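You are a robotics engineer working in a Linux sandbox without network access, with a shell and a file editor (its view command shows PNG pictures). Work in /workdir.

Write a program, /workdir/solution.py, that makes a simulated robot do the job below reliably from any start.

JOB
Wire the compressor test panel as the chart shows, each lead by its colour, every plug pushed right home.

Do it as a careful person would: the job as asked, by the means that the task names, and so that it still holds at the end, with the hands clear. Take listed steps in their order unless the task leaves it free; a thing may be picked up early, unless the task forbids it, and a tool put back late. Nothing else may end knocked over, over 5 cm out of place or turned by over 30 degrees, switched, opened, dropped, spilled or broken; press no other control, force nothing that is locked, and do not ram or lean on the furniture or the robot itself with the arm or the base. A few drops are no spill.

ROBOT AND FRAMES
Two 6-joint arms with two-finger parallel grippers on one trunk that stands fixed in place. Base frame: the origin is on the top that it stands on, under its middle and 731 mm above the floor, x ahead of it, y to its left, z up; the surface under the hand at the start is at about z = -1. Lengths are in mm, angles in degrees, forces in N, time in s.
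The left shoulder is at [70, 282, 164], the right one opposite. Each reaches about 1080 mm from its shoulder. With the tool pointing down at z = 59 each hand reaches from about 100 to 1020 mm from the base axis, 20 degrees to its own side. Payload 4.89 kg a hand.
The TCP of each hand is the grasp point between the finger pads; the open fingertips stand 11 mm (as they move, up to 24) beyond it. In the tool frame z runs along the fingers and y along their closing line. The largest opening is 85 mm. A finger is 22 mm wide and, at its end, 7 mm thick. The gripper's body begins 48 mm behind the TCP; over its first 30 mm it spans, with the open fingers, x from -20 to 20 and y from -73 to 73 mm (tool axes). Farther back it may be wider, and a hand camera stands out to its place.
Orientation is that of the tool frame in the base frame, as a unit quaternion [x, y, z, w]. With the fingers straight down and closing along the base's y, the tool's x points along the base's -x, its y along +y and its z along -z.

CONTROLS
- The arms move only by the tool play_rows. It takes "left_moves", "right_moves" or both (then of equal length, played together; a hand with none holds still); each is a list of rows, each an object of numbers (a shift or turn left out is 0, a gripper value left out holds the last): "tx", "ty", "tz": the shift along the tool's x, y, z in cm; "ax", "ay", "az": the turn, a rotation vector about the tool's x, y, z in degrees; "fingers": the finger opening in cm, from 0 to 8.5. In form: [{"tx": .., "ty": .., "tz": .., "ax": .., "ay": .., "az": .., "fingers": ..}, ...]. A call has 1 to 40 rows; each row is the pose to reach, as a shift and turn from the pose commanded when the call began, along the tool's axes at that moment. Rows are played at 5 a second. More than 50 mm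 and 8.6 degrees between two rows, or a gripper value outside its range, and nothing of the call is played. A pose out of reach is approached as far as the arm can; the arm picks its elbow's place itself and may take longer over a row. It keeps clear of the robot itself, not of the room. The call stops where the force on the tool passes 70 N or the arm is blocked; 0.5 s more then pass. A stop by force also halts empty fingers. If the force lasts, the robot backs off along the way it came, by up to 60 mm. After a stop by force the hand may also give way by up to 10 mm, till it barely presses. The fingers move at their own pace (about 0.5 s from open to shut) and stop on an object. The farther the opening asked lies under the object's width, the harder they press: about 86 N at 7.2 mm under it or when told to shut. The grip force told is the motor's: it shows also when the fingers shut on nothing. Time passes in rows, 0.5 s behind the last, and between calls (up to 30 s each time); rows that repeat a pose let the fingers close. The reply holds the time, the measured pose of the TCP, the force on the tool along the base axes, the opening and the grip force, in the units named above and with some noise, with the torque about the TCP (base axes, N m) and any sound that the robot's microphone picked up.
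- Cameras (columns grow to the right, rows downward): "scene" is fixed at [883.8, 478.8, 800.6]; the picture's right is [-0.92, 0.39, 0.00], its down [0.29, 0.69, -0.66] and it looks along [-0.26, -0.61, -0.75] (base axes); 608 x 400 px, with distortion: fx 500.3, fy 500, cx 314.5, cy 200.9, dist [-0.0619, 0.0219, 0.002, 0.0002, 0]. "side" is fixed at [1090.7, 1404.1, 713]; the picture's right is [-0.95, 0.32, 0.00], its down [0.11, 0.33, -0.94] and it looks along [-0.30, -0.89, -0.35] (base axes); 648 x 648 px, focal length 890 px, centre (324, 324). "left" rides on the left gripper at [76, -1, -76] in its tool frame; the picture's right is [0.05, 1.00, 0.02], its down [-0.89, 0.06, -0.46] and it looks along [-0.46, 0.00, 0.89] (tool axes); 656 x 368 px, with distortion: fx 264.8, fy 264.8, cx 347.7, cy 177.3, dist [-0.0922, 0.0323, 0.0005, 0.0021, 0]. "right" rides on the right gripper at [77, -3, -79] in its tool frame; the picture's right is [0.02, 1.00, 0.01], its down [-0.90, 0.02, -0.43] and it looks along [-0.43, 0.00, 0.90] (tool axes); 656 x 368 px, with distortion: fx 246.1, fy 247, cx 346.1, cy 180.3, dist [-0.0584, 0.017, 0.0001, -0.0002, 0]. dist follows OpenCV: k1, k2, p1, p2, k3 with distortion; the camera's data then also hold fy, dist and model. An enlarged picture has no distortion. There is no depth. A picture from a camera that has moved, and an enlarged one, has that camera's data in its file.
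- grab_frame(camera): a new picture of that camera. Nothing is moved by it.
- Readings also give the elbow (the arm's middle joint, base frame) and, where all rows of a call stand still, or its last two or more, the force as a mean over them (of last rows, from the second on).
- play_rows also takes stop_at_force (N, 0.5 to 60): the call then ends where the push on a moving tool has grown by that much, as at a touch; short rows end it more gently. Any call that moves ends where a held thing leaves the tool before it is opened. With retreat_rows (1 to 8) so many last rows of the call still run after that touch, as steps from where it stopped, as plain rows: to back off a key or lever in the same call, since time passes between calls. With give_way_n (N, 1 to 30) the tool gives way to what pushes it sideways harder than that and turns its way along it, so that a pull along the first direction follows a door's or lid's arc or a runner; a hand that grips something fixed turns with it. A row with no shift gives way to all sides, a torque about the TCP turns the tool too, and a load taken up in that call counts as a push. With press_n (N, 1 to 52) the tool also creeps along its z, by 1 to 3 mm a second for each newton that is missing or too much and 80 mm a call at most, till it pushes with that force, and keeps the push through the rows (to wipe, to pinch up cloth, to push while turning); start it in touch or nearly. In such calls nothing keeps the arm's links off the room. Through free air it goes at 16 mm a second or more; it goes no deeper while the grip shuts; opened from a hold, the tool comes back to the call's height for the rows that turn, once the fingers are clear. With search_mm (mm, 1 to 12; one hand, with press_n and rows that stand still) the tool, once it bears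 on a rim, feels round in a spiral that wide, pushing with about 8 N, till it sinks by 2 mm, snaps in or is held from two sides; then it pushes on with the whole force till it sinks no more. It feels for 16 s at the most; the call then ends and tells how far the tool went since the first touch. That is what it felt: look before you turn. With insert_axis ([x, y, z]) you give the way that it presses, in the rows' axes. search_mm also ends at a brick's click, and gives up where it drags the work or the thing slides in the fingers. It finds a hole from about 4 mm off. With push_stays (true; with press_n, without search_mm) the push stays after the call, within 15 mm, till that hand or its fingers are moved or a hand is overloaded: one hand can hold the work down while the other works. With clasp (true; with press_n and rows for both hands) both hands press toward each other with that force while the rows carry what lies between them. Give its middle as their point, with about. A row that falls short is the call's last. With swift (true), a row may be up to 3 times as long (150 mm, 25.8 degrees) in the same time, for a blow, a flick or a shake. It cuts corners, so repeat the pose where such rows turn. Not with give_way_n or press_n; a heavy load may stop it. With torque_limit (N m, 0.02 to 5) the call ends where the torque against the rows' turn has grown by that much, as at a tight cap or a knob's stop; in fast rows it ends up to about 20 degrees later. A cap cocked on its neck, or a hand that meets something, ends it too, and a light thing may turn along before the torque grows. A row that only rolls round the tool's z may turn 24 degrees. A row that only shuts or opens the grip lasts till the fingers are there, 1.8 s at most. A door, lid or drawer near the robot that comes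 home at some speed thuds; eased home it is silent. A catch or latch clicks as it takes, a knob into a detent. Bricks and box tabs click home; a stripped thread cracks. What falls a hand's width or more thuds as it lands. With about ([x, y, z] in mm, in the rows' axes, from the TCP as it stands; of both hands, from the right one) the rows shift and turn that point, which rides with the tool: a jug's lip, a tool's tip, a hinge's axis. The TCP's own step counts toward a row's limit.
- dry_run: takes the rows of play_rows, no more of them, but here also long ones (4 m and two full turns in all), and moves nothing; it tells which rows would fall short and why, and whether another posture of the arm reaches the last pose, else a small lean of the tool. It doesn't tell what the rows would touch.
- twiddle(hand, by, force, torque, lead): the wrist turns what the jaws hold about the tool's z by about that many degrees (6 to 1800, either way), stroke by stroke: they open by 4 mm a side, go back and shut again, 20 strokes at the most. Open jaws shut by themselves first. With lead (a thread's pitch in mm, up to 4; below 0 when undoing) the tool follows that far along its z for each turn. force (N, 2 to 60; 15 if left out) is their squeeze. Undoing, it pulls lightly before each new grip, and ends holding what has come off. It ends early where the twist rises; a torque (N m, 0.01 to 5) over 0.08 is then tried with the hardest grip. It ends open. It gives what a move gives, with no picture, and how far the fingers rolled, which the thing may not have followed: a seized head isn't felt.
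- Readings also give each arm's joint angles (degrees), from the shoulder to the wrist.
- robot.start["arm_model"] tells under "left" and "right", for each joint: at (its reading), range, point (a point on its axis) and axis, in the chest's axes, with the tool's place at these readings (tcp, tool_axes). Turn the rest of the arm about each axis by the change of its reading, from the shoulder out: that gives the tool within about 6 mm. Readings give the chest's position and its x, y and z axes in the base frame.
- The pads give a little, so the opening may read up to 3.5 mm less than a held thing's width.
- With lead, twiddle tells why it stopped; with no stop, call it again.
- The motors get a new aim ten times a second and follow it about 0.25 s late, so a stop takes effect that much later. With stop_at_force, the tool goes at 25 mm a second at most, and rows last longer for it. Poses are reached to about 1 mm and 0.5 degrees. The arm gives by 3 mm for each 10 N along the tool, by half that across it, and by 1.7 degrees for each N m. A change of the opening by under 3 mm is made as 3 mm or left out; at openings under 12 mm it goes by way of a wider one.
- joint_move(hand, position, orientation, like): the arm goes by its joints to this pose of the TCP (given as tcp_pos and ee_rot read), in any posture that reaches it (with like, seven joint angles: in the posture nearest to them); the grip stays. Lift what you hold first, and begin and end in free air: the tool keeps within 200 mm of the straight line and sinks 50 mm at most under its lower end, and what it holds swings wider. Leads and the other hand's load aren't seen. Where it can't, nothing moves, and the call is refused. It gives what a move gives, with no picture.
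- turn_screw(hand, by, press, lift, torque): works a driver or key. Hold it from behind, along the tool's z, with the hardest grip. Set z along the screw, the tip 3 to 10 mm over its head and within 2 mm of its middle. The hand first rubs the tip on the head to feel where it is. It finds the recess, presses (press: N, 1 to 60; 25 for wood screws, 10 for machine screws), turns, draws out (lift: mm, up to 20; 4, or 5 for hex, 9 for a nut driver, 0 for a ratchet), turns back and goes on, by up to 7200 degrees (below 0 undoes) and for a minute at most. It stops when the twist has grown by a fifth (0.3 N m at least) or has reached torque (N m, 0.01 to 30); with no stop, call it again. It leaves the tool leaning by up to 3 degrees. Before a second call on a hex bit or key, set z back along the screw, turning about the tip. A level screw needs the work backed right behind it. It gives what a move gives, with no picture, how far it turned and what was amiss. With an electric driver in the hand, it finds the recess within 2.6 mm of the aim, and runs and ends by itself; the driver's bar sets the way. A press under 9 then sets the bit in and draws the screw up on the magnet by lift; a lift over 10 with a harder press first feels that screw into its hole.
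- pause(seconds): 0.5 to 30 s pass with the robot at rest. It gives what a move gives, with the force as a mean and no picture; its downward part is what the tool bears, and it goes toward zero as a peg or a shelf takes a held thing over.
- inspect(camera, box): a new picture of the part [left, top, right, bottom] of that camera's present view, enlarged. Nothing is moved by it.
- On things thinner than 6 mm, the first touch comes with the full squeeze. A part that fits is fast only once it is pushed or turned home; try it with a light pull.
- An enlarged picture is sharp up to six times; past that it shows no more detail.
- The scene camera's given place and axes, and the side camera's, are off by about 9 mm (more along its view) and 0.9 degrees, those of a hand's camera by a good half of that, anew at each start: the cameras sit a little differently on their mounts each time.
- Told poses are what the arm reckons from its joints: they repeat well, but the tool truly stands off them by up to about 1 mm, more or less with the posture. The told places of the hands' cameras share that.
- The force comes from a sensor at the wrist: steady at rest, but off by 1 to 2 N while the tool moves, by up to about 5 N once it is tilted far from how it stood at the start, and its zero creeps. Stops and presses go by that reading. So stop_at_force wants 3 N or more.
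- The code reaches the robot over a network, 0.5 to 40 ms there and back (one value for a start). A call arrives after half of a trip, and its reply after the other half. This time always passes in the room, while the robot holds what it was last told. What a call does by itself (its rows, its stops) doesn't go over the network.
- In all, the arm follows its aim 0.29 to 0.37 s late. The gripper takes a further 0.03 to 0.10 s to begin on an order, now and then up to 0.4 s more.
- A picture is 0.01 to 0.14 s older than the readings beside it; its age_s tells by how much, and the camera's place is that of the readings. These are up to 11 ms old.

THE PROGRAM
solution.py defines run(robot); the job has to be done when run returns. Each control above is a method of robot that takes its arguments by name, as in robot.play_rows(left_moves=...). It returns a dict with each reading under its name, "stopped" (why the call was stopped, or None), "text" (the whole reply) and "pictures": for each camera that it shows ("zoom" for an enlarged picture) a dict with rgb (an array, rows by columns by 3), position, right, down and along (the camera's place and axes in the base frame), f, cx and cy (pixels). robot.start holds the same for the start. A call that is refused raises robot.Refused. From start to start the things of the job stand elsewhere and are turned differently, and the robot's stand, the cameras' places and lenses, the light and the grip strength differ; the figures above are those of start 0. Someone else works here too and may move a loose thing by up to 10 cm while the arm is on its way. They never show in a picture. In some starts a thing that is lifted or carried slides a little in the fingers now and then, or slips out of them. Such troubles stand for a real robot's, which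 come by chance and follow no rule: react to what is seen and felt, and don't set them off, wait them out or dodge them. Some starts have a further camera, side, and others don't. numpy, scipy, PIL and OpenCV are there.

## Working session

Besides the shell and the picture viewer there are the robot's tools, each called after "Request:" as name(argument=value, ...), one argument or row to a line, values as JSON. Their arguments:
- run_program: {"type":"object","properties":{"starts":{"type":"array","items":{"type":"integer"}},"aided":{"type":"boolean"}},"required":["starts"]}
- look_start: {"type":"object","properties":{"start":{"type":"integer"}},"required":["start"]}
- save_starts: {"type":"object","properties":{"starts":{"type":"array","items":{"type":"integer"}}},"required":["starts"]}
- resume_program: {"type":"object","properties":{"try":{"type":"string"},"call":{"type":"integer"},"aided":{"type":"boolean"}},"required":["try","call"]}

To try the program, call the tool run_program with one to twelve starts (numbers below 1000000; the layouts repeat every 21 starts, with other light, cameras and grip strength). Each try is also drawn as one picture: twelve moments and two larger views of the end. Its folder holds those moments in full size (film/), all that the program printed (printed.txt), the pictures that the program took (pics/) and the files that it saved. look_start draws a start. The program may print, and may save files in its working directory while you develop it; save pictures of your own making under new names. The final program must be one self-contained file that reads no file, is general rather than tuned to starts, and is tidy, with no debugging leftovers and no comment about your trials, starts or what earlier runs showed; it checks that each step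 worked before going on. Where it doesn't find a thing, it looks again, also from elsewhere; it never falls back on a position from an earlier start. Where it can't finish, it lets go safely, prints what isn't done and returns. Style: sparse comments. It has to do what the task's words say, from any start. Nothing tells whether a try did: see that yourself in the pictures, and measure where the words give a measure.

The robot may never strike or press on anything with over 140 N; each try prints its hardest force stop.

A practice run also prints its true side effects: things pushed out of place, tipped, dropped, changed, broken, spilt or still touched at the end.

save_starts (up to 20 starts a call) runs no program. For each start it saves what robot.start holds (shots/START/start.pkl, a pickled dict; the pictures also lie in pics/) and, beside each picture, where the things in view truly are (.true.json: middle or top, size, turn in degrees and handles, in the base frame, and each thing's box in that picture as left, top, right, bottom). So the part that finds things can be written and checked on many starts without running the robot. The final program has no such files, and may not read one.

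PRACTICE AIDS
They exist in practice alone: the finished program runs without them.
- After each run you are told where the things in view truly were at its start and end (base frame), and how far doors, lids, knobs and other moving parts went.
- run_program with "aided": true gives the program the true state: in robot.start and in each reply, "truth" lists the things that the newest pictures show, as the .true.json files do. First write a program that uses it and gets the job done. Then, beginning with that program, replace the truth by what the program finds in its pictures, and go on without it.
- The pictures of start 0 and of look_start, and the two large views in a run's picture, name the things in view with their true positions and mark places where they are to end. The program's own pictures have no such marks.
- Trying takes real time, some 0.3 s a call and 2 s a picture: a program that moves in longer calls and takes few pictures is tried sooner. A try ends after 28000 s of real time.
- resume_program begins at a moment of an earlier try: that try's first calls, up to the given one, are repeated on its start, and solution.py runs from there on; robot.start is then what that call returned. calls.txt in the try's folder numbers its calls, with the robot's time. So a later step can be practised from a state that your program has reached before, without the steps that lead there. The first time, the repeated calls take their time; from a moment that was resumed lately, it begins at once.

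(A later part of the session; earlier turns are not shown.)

```bash
cd /workdir && wc -l src/* && cat build.sh lg.sh
```

```text
    17 src/05_debug.txt
   132 src/10_core.py
   189 src/20_marks.py
   130 src/30_arm.py
   259 src/40_rig.py
   299 src/50_plugs.py
   168 src/60_setup.py
   229 src/70_work.py
   115 src/75_plan.py
   570 src/80_job.py
  2108 total
#!/bin/bash
# build.sh dev [extra files] | final
cd /workdir
if [ "$1" = final ]; then cat src/[1-9]*.py | grep -v '#D$' > solution.py
else shift; cat src/[1-9]*.py src/05_debug.txt "$@" > solution.py; fi
python -c "import ast;ast.parse(open('solution.py').read())" && wc -l solution.py
#!/bin/bash
grep -v ':: stops so far: [0-9]*, the hardest at [0-9]* N$' $1/log.txt | sed -e 's/stops so far: [0-9]*, the hardest at [0-9]* N//' -e 's/ hand): the force on the tool changed by as much.*/) touch/' -e 's/(the readings are.*//' -e 's/np.float64//g' -e 's/array//g' -e 's/  */ /g' | cut -d' ' -f1,3- | cut -c1-${2:-170}
```

```bash
cd /workdir && cat src/60_setup.py
```

```text
# ------------------------------------------------------- getting bearings

PANEL_DOUBT = np.array([30, 30, 15, 10, 0.1])
CHART_DOUBT = np.array([40, 40, 15, 10, 0.008])
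SLIDE_DOUBT = np.array([15, 15, 0.05, 4, 0.0003])
MOUNT_DOUBT = np.array([4, 4, 4, 0.5, 0.5, 0.5])
OVERHEAD = ((70, 110, 290), (75, 60, -35), 0)
ASIDE = ((70, 260, 190), (-10, 90, 20), -65)
FACING = ((170, 170, 170), (-20, 80, 20), -155)
READING = ((110, 150, 250), (-240, 40, 130), -160)
INKS = np.array([(-1, 0, -0.2), (-0.7, 1, 0.9), (-0.1, 0, 0.9), (-0.6, -0.9, -1), (0.3, 0, -0.2)])


def chart_corners(chart):
    return chart.drawn([ACROSS * y + CHART_DOWN * v for y in (-220, 220) for v in (-5, 150)])


def panel_corners(panel, low, high):
    return panel.drawn([(x, y, z) for x, z in ((-40, PANEL_TOP), (5, -12)) for y in (low, high)])


def locate_chart(pictures, panel):
    guesses = [Frame(panel.at([x, 0, 215]), panel.yaw + yaw)
               for x in range(-420, -140, 25) for yaw in range(-24, 25, 6)]
    _, chart = max((sweep(p, CHART_LABELS, guesses, 2.5, (220, 35)) for p in pictures),
                   key=lambda match: match[0])
    fits = [fit_frame([p], CHART_LABELS, chart, CHART_DOUBT, (22, 8)) for p in pictures]
    chart, agreeing = max(fits, key=lambda fit: fit[1])
    return chart if agreeing >= 6 else None


def locate_panel(pictures, guess, scales, angle, reach):
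    guesses = [Frame(guess.origin, guess.yaw + yaw, scale)
               for yaw in np.arange(-angle, angle + 1, 1.5) for scale in scales]
    score, panel = max((sweep(p, PANEL_LABELS, guesses, 1.3, (reach, reach)) for p in pictures),
                       key=lambda match: match[0])
    return panel if score > 0.25 else None


def wire_ink(picture, frame, terminal):
    """Colour of the wire under a terminal's dot against the paper; None if it is hidden."""
    middle = frame.drawn(ACROSS * SOCKET_Y[terminal] * CHART_PITCH + CHART_DOWN * 127)
    patch, seen = picture.sample(grid(middle, frame.axes @ ACROSS, frame.axes @ CHART_DOWN, 25, 45))
    profile = np.median(patch[-18:-4], 0)
    paper = np.linspace(profile[:4].mean(0), profile[-4:].mean(0), 25) + 1
    inks = profile / paper
    column = 8 + int(np.argmax(np.convolve(norm(inks - 1), np.ones(5), "same")[8:17]))
    dot = patch[3:11, column - 2:column + 3].mean((1, 2)).min() / paper.mean()
    even = norm(inks[np.abs(np.arange(25) - column) > 5] - 1).max() < 0.25
    return inks[column - 1:column + 2].mean(0) if seen.all() and even and dot < 0.8 else None


def read_chart(pictures, chart):
    """The colour of the wire that leaves each terminal, or None if unsure."""
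    fits = [fit_frame([picture], CHART_LABELS, chart, CHART_DOUBT, (22, 6)) for picture in pictures]
    wiring = []
    for terminal in range(len(TERMINALS)):
        inks = [wire_ink(picture, frame, terminal)
                for picture, (frame, agreeing) in zip(pictures, fits) if agreeing >= 6]
        tints = np.array([OPPONENT @ np.log(ink + 0.01) for ink in inks if ink is not None])
        if not len(tints):
            return None
        tint = np.average(tints, 0, norm(tints))
        wiring.append(COLOURS[norm(np.tanh(tint / [0.5, 0.3, 0.15]) - INKS).argmin()])
    return wiring if all(wiring.count(colour) in (0, 2) for colour in COLOURS) else None


def calibrate(rig, panel_views, chart_views):
    """Fit the panel, the chart and the cameras' mounts to pictures from several sides."""
    cameras = list(rig.fix)
    prior = np.r_[rig.panel.vector(), rig.chart.vector(), np.zeros(6 * len(cameras))]
    doubt = np.concatenate([PANEL_DOUBT, CHART_DOUBT]
                           + [MOUNT_DOUBT * (1 if camera in HANDS else 2) for camera in cameras])
    for marks, reach in ((PANEL_LABELS, 14), (PANEL_LABELS + SOCKETS, 5)):
        seen = [(0, sightings(p, marks, rig.panel, reach * (1 if p.camera in HANDS else 2)))
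                for p in panel_views]
        seen += [(1, sightings(p, CHART_LABELS, rig.chart, 2.5 * reach)) for p in chart_views]

        def residuals(v):
            frames, fix = (Frame.of(v[:5]), Frame.of(v[5:10])), dict(zip(cameras, v[10:].reshape(-1, 6)))
            return np.concatenate([misses(s, frames[k], fix[s[0].camera]) / (0.4, 1.2)[k] for k, s in seen]
                                  + [(v - prior) / doubt])

        start = np.concatenate([rig.panel.vector(), rig.chart.vector(), *rig.fix.values()])
        fit = least_squares(residuals, start, loss="soft_l1", x_scale=doubt, max_nfev=40)
        rig.panel, rig.chart = Frame.of(fit.x[:5]), Frame.of(fit.x[5:10])
        for camera, fix in zip(cameras, fit.x[10:].reshape(-1, 6)):
            rig.fix[camera][:] = fix
    errors = {hand: np.concatenate([misses(s, rig.panel) for k, s in seen if not k and s[0].camera == hand])
              for hand in HANDS}
    return all(np.sum(norm(e.reshape(-1, 2)) < 1.5) >= max(12, 0.35 * len(e)) for e in errors.values())


def take_posts(rig, post, outward=None):
    """Bring both cameras near (eye, target, yaw), given in the panel's frame for the left one."""
    chosen = {}
    shifts = np.array(list(itertools.product((0, -40, -80, -130, -180, 50), (0, -40, 40, 90, -90),
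                                             (0, 50, 100), (0, 25, -25))))
    for hand in ("right", "left"):
        mirror = np.array([1, SIDE[hand], 1])
        (eye, target), yaw = post[:2] + ACROSS * (outward[hand] if outward else 0), post[2]
        poses = rig.camera_poses(hand, rig.panel.at((eye + shifts[:, :3]) * mirror),
                                 rig.panel.at((target + shifts[:, :3] * ACROSS / 2) * mirror),
                                 rig.panel.yaw + SIDE[hand] * (yaw + shifts[:, 3]))
        best, _ = rig.choose(hand, poses, norm(shifts * [0.2, 0.2, 0.2, 1.5]), chosen.values(), -10, 30)
        if best is None:
            raise Failed(f"no place to look from for the {hand} hand")
        chosen[hand] = poses[best]
    rig.travel({hand: [pose] for hand, pose in chosen.items()}, dict.fromkeys(HANDS, 0), rest=2)


def draw_back(rig):
    """Lift both hands toward their shoulders, which tips the arms away from the work."""
    rows = {}
    for hand in HANDS:
        pose = rig.aim[hand]
        out = pose[:2] - rig.arms[hand].base[:2]
        rise = max(380 - pose[2], 50)
        back = unit(out) * np.clip(norm(out) - 420, 0, 150)
        rows[hand] = stepped(pose, [pose + np.r_[-back * 0.4, rise * 0.8, 0, 0, 0],
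                                    pose + np.r_[-back, rise, 0, 0, 0]])
    rig.play(rows)


def first_bearings(rig):
    """Rough places of the panel and the chart, from the fixed cameras; returns the chart's pictures."""
    pictures = [rig.first["scene"]]
    for last_try in (False, True):
        if panel := find_board(pictures):
            rig.place_work(panel)
            guess = Frame(panel.at([-270, 0, 215]), panel.yaw, 1.5)
            views = [rig.shoot(camera, chart_corners(guess)) for camera in rig.fixed_cameras]
            rig.chart = locate_chart(views, panel)
            if rig.chart:
                return views
        if last_try:
            raise Failed("the panel and its chart were not found")
        draw_back(rig)
        pictures = [rig.shoot(camera) for camera in rig.first]


def get_bearings(rig):
    """Find the panel and the chart exactly, calibrate the cameras and read the chart."""
    chart_views = first_bearings(rig)
    log('rough', rig.panel.vector(), rig.chart.vector())  #D
    for _ in range(2):
        panel_views = []
        for post in (OVERHEAD, ASIDE, FACING):
            take_posts(rig, post)
            if post is OVERHEAD:
                wide = [rig.shoot(hand) for hand in HANDS]
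                rig.place_work(locate_panel(wide, rig.panel, np.arange(1.0, 1.36, 0.025), 15, 110) or rig.panel)
            panel_views += [rig.shoot(hand, panel_corners(rig.panel, *SIDE[hand] * np.array(span)))
                            for hand in HANDS for span in ((15, 175), (-100, 40))]
        take_posts(rig, READING)
        panel_views.append(rig.shoot("scene", panel_corners(rig.panel, -200, 200)))
        fresh = [rig.shoot(camera, chart_corners(rig.chart)) for camera in ("scene", *HANDS)]
        rig.chart = locate_chart(fresh, rig.panel) or rig.chart
        dump('setup', cal=panel_views, cp=chart_views + fresh, panel=rig.panel.vector(), chart=rig.chart.vector())  #D
        calibrated = calibrate(rig, panel_views, fresh)
        wiring = read_chart(chart_views + fresh, rig.chart)
        log('cal', calibrated, rig.panel.vector(), rig.chart.vector(), wiring)  #D
        if calibrated and wiring:
            rig.place_work(rig.panel)
            return wiring
    raise Failed("the chart could not be read" if calibrated else "the panel could not be measured")
```

```bash
cd /workdir && cat src/10_core.py src/20_marks.py dev/t_cal.py dev/lib.py
```

```text
"""Wire the compressor test panel as its chart shows.

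One hand backs the loose panel from behind while the other pushes each plug home.
Lengths are in mm and angles in degrees. Drawings of the panel and the plugs
are in their own units; the scale is measured.
"""
import itertools
from collections import Counter, namedtuple

import cv2
import numpy as np
from scipy.optimize import least_squares, linear_sum_assignment
from scipy.spatial.transform import Rotation

HANDS = ("left", "right")
OTHER = {"left": "right", "right": "left"}
SIDE = {"left": 1, "right": -1}
COLOURS = ("black", "red", "yellow", "blue", "white")
UP = np.array([0.0, 0.0, 1.0])
DOWN = np.diag([-1.0, 1.0, -1.0])
FINGERTIP = 24.0


class Failed(Exception):
    pass


# ---------------------------------------------------------------- geometry

def rot(axis, angle):
    return Rotation.from_euler(axis, angle, degrees=True).as_matrix()


def turn(vector):
    matrices = Rotation.from_rotvec(np.reshape(vector, (-1, 3)), degrees=True).as_matrix()
    return matrices.reshape(*np.shape(vector), 3)


def rotvec(matrix):
    return Rotation.from_matrix(matrix).as_rotvec(degrees=True)


def norm(v):
    return np.linalg.norm(v, axis=-1)


def unit(v):
    return v / np.maximum(norm(v), 1e-9)[..., None]


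def wrap(angle):
    return (angle + 180) % 360 - 180


def blur(image, sigma):
    return cv2.GaussianBlur(image, (0, 0), sigma)


class Frame:
    """Place, heading and scale of a thing that stands level."""

    def __init__(self, origin, yaw, scale=1.0):
        self.origin = np.array(origin, float)
        self.yaw, self.scale = float(yaw), float(scale)
        c, s = np.cos(np.radians(yaw)), np.sin(np.radians(yaw))
        self.axes = np.array([[c, -s, 0], [s, c, 0], [0, 0, 1]])

    def at(self, mm):
        return self.origin + np.asarray(mm, float) @ self.axes.T

    def drawn(self, units):
        return self.at(np.asarray(units, float) * self.scale)

    def local(self, points):
        return (points - self.origin) @ self.axes

    def vector(self):
        return np.r_[self.origin, self.yaw, self.scale]

    @staticmethod
    def of(vector):
        return Frame(vector[:3], vector[3], vector[4])


class Picture:
    """A picture and its camera; fix is the mount's error, refined in place."""

    def __init__(self, data, camera, fix):
        self.camera, self.fix = camera, fix
        self.rgb = np.asarray(data["rgb"]).astype(np.float32)
        self.told_eye = np.array(data["position"], float)
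        axes = np.stack([data["right"], data["down"], data["along"]], 1)
        self.told_axes = Rotation.from_matrix(axes).as_matrix()
        self.focal = np.array([data["f"], data.get("fy", data["f"])])
        self.centre = np.array([data["cx"], data["cy"]])
        self.dist = data.get("dist")
        self.size = np.array(self.rgb.shape[1::-1])
        self.usable = np.ones(self.rgb.shape[:2], np.uint8)

    def pose(self, fix=None):
        fix = self.fix if fix is None else fix
        return (self.told_eye + self.told_axes @ fix[:3],
                self.told_axes @ cv2.Rodrigues(np.radians(fix[3:]))[0])

    def lens(self, q):
        depth = np.maximum(q[..., 2], 1.0)
        x, y = q[..., 0] / depth, q[..., 1] / depth
        if self.dist is not None:
            k1, k2, p1, p2 = (float(k) for k in self.dist[:4])
            x, y = np.clip(x, -3, 3), np.clip(y, -3, 3)
            r = x * x + y * y
            gain = 1 + k1 * r + k2 * r * r
            x, y = (x * gain + 2 * p1 * x * y + p2 * (r + 2 * x * x),
                    y * gain + 2 * p2 * x * y + p1 * (r + 2 * y * y))
        return np.stack([x, y], -1) * self.focal + self.centre

    def project(self, points, fix=None):
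        eye, axes = self.pose(fix)
        return self.lens((points - eye) @ axes)

    def sample(self, points, image=None):
        """Values at a grid of points, and where they are in view."""
        where = self.project(points).astype(np.float32)
        values = cv2.remap(self.rgb if image is None else image, where, None,
                           cv2.INTER_LINEAR, borderMode=cv2.BORDER_REPLICATE)
        return values, cv2.remap(self.usable, where, None, cv2.INTER_NEAREST) > 0


def grid(centre, across, down, columns, rows):
    u = np.arange(columns) - (columns - 1) / 2
    v = np.arange(rows) - (rows - 1) / 2
    return centre + u[None, :, None] * across + v[:, None, None] * down


# ------------------------------------------------- the panel and the chart
# Panel frame: origin amid the sockets, x out of their face, y along the row.
# Chart frame: origin amid its top edge, x toward the reader.

TERMINALS = ("C", "R", "S", "T1", "T2A", "T2B", "HERM", "COM", "FAN", "M")
BLOCKS = ("COMPRESSOR", "CONTACTOR", "CAPACITOR", "FAN")
SOCKET_Y = np.array([-150, -122, -94, -50, -22, 6, 50, 78, 106, 150.0])
BLOCK_Y = np.array([-122, -22, 78, 150.0])
BLOCK_HALF, BLOCK_DEPTH = (43, 43, 43, 15), (41, 41, 61, 41)
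PANEL_TOP, PANEL_FOOT = 25.8, -34.0
BOARD_MIDDLE, BOARD_HALF, BOARD_THICKNESS = 75.0, np.array([165.0, 235.0]), 11.7
CHART_DOWN = rot("y", -30) @ -UP
CHART_HALF, CHART_LENGTH, CHART_PITCH = 210.0, 306.0, 1.182
ACROSS, OUT = np.array([0.0, 1.0, 0.0]), np.array([1.0, 0.0, 0.0])
LETTER_WIDTHS = {"I": 28, "F": 61, "L": 61, "T": 61, "E": 67, "P": 67, "S": 67,
                 "G": 78, "O": 78, "M": 83, "W": 94, "1": 56, "2": 56}


def lettering(text):
    cells = []
    for letter in text:
        sheet = np.zeros((160, 160), np.uint8)
        cv2.putText(sheet, letter, (20, 120), cv2.FONT_HERSHEY_SIMPLEX, 2.7, 255, 12,
                    cv2.LINE_AA)
        x, y, w, h = cv2.boundingRect(sheet)
        gap = 1 if letter in "ATW" else 5
        size = (LETTER_WIDTHS.get(letter, 72) - 2 * gap, 70)
        glyph = cv2.resize(sheet[y:y + h, x:x + w], size, interpolation=cv2.INTER_AREA)
        cells.append(np.pad(glyph, ((0, 0), (gap, gap))))
    return np.hstack(cells).astype(np.float32) / 255


def socket_ring():
    r = np.hypot(*np.mgrid[-45:46, -45:46]) / 10
    return np.exp(-((r - 3.1) / 0.3) ** 2).astype(np.float32)


def detail(image, sigma):
    """Fine structure of a grey image, with its contrast evened out."""
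    image = blur(image, sigma)
    band = image - blur(image, 2.5 * sigma)
    return band / np.sqrt(blur(band * band, 5 * sigma) + 4.0)


class Mark:
    """Something printed on a flat face."""

    def __init__(self, ink, centre, down, width, height, step=None):
        self.ink, self.centre, self.down = ink, np.array(centre, float), down
        self.size = np.array([width, height])
        self.step = step or height / 24
        self.shape = np.ceil(self.size / self.step).astype(int) + 6
        self.template = detail(self.paint(self.centre, self.step, self.shape), 1.2)

    def paint(self, centre, step, shape):
        zoom = self.size / step / self.ink.shape[::-1]
        offset = np.array([ACROSS, self.down]) @ (self.centre - centre) / step
        shift = offset + (np.array(shape) - 1) / 2 - zoom * (np.array(self.ink.shape[::-1]) - 1) / 2
        return 150 * cv2.warpAffine(blur(self.ink, 0.4 / zoom[1]),
                                    np.c_[np.diag(zoom), shift], tuple(shape))

    def find(self, picture, frame, reach):
        """Pixel of the mark within reach of where the frame puts it, or None."""
        centre, step = frame.drawn(self.centre), self.step * frame.scale
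        across, down = frame.axes @ ACROSS, frame.axes @ self.down
        sight = picture.pose()[0] - centre
        facing = unit(sight) @ np.cross(down, across)
        pixel = picture.project(centre)
        if (facing < 0.35 or norm(sight) / picture.focal[0] > 3.5 * step
                or np.any(np.abs(pixel - picture.size / 2) > picture.size * 0.6)):
            return None
        slack = int(reach / step) + 2
        patch, seen = picture.sample(
            grid(centre, across * step, down * step, *(self.shape + 2 * slack)))
        match = cv2.matchTemplate(detail(patch.min(2), 1.2) * seen, self.template,
                                  cv2.TM_CCOEFF_NORMED)
        _, best, _, (u, v) = cv2.minMaxLoc(match)
        if (best < 0.55 or min(u, v) == 0 or max(u, v) == 2 * slack
                or not seen[v:v + self.shape[1], u:u + self.shape[0]].all()):
            return None
        du, dv = ((a - c) / (2 * (a + c - 2 * b) - 1e-9)
                  for a, b, c in (match[v, u - 1:u + 2], match[v - 1:v + 2, u]))
        return picture.project(centre + step * (across * (u + du - slack) + down * (v + dv - slack)))


def panel_labels():
    names = zip(BLOCKS, BLOCK_Y - 0.2, itertools.repeat(-24.1),
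                (69, 69, 69.3, 20.8), (7.8, 9.1, 9.7, 10.1))
    terminals = zip(TERMINALS, (-147.9, -121.9, -96.2, -48.5, -22.1, 3.8, 52, 77.8, 103.7, 149.8),
                    itertools.repeat(-11.1),
                    (10.4, 10.2, 9.3, 13.7, 21.7, 21.6, 20.7, 21.6, 21.4, 9.5),
                    (10.6, 10.8, 10.4, 10.8, 9.2, 9.1, 5.8, 7.6, 8.7, 10.9))
    return [Mark(lettering(text) * (1 if y < -80 else -1), (x, y, PANEL_TOP), OUT, w, h)
            for text, y, x, w, h in (*names, *terminals)]


def chart_labels():
    title = zip(("TEST", "PANEL", "WIRING"), (-150.6, -45.5, 80.1), itertools.repeat(21.1),
                (84.6, 108.4, 121.8), itertools.repeat(23.3))
    names = zip(BLOCKS, BLOCK_Y * CHART_PITCH, itertools.repeat(62.2),
                (93.5, 93, 92.5, 28.5), (9.5, 10.9, 11.8, 9.9))
    terminals = zip(TERMINALS, SOCKET_Y * CHART_PITCH, itertools.repeat(91.7),
                    (19.9, 19.5, 17.4, 25.6, 30, 28.9, 29, 29.3, 28.7, 21.4),
                    (18.2, 18.5, 18, 18.3, 11.3, 11, 7.2, 9.3, 10.2, 18.4))
    return [Mark(-lettering(text), ACROSS * y + CHART_DOWN * v, CHART_DOWN, w, h, 0.8)
            for text, y, v, w, h in (*title, *names, *terminals)]


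PANEL_LABELS, CHART_LABELS = panel_labels(), chart_labels()
SOCKETS = [Mark(socket_ring(), (0, y, 0), -UP, 9.1, 9.1, 0.16) for y in SOCKET_Y]


def find_board(pictures):
    """Rough frame of the panel, from the green board in front of it."""
    step, cells = 6.0, 200
    total, weight = np.zeros((2, cells, cells), np.float32)
    middle = np.array([500.0, 0.0, 8.0])
    for picture in pictures:
        rgb, seen = picture.sample(grid(middle, ACROSS * step, OUT * step, cells, cells))
        log = np.log(rgb + 12)
        green = log[..., 1] - 0.65 * log[..., 0] - 0.35 * log[..., 2]
        if seen.any():
            total += np.clip(green - np.median(green[seen]), 0, 0.2) * seen * 5
            weight += seen
    green = total / np.maximum(weight, 1)
    best = (0.0, None)
    for yaw in range(-60, 76, 3):
        spin = cv2.getRotationMatrix2D(((cells - 1) / 2,) * 2, -yaw, 1)
        level = cv2.warpAffine(green, spin, (cells, cells))
        inner, outer = (cv2.boxFilter(level, -1, size, normalize=False) for size in ((77, 39), (93, 55)))
        _, score, _, (u, v) = cv2.minMaxLoc((2 * inner - outer) / (77 * 39))
        if score > best[0]:
            offset = (np.array([v, u]) - (cells - 1) / 2) * step
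            best = (score, Frame(Frame(middle, yaw).at([offset[0] - 125, offset[1], 40]), yaw, 1.17))
    return best[1] if best[0] > 0.2 else None


def sweep(picture, marks, guesses, step, reach):
    """The guess under which the marks match best, shifted to that match."""
    down = marks[0].down
    flat = np.array([[ACROSS @ m.centre, down @ m.centre] for m in marks])
    half = np.array([m.size / 2 for m in marks])
    low, high = (flat - half).min(0), (flat + half).max(0)
    centre = marks[0].centre + ((low + high) / 2 - flat[0]) @ np.array([ACROSS, down])
    shape = ((high - low) / step).astype(int) + 4
    template = detail(sum(m.paint(centre, step, shape) for m in marks), 1.0)
    slack = (np.array(reach) / step).astype(int)
    grey = picture.rgb.mean(2)
    best = (-1.0, None)
    for frame in guesses:
        axes = np.array([ACROSS, down]) @ frame.axes.T * step * frame.scale
        patch, seen = picture.sample(grid(frame.drawn(centre), *axes, *(shape + 2 * slack)), grey)
        match = cv2.matchTemplate(detail(patch, 1.0) * seen, template, cv2.TM_CCORR)
        _, score, _, where = cv2.minMaxLoc(match / np.sum(template ** 2))
        if score > best[0]:
            best = (score, Frame(frame.origin + (where - slack) @ axes, frame.yaw, frame.scale))
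    return best


def sightings(picture, marks, frame, reach):
    found = [(m.centre, m.find(picture, frame, reach)) for m in marks]
    found = [pair for pair in found if pair[1] is not None]
    return (picture, np.reshape([p for p, _ in found], (-1, 3)),
            np.reshape([q for _, q in found], (-1, 2)))


def misses(sighting, frame, fix=None):
    """How far, in mm, the marks were seen from where the frame puts them."""
    picture, marks, pixels = sighting
    points = frame.drawn(marks)
    size = norm(points - picture.told_eye)[:, None] / picture.focal[0]
    return ((picture.project(points, fix) - pixels) * size).ravel()


def fit_frame(pictures, marks, frame, doubt, reaches):
    """Frame refined from the marks, and the number of them that agree with it."""
    prior, agreeing = frame.vector(), 0
    for reach in reaches:
        seen = [sightings(picture, marks, frame, reach) for picture in pictures]

        def residuals(v):
            return np.concatenate([misses(s, Frame.of(v)) / 0.4 for s in seen] + [(v - prior) / doubt])

        fit = least_squares(residuals, frame.vector(), loss="soft_l1", x_scale=[1, 1, 1, 0.5, 0.01])
        frame = Frame.of(fit.x)
        agreeing = int(np.sum(norm(fit.fun[:-5].reshape(-1, 2)) < 4))
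    return frame, agreeing
# t_cal.py 'glob' : recalibrate from setup dumps, compare with the median of the layout
from lib import *
import lib
ref={}
for f in glob.glob('/workdir/runs/0*/log.txt'):
    for l in open(f):
        if ' cal True' in l:
            ref.setdefault(int(f.split('start')[1].split('/')[0])%21,[]).append([float(x) for x in l.split('[')[1].split(']')[0].split()])
ref={k:np.median(v,0) for k,v in ref.items()}
ls=least_squares; fits=[]
def spy(*a,**k):
    r=ls(*a,**k); fits.append(r); return r
lib.least_squares=spy
def setup(d):
    S=load(d+'/d001_setup.pkl')
    r=Rig.__new__(Rig); r.panel,r.chart=Frame.of(S['panel']),Frame.of(S['chart'])
    r.fix={c:np.zeros(6) for c in ('left','right','scene','side')}
    for p in S['cal']+S['cp']: p.fix=r.fix[p.camera]
    del r.fix['side']
    return r,S
if __name__=='__main__':
  for pat in sys.argv[1:]:
    for d in sorted(glob.glob('/workdir/runs/'+pat)):
        r,S=setup(d); k=int(d.split('start')[1])%21; p0=r.panel.vector(); del fits[:]; t=time.time()
        ok=calibrate(r,S['cal'],S['cp'][-3:])
        print(d[14:].replace('start',''),k,ok,'err',(r.panel.vector()-ref[k])[:4].round(1),'L',r.fix['left'].round(1),'R',r.fix['right'].round(1),[(f.nfev,int(f.cost),len(f.fun)) for f in fits],'%.0fs'%(time.time()-t),flush=True)
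import glob,pickle,json,sys,time,os
sys.path.insert(0,'/workdir/dev')
from mont import mont
for _f in sorted(glob.glob('/workdir/src/[1-9]*.py')): exec(compile(open(_f).read(),_f,'exec'))
np.set_printoptions(suppress=True,linewidth=200,precision=2)
_RIG=[None]; VERBOSE=[False]
def log(*a):
    if VERBOSE[0]: print(*a)
def dump(*a,**k): pass
def unpk(d):
    if isinstance(d,list): return [unpk(x) for x in d]
    if not (isinstance(d,dict) and 'PIC' in d): return d
    p=Picture.__new__(Picture); p.__dict__.update(d); p.rgb=cv2.imdecode(d['rgb'],1).astype(np.float32); p.usable=cv2.imdecode(d['usable'],0); return p
def load(f):
    return {k:unpk(v) for k,v in pickle.load(open(f,'rb')).items()}
def load_png(f,cam='side'):
    d=json.load(open(f[:-4]+'.json')); d['rgb']=cv2.imread(f)[...,::-1]; return Picture(d,cam,np.zeros(6))
def bgr(p): return np.clip(getattr(p,'rgb',p),0,255).astype(np.uint8)[...,::-1].copy()
def shim(P):
    r=Rig.__new__(Rig); r.panel=P; r.board=Frame(P.at([75,0,-34*P.scale]),P.yaw); return r
```

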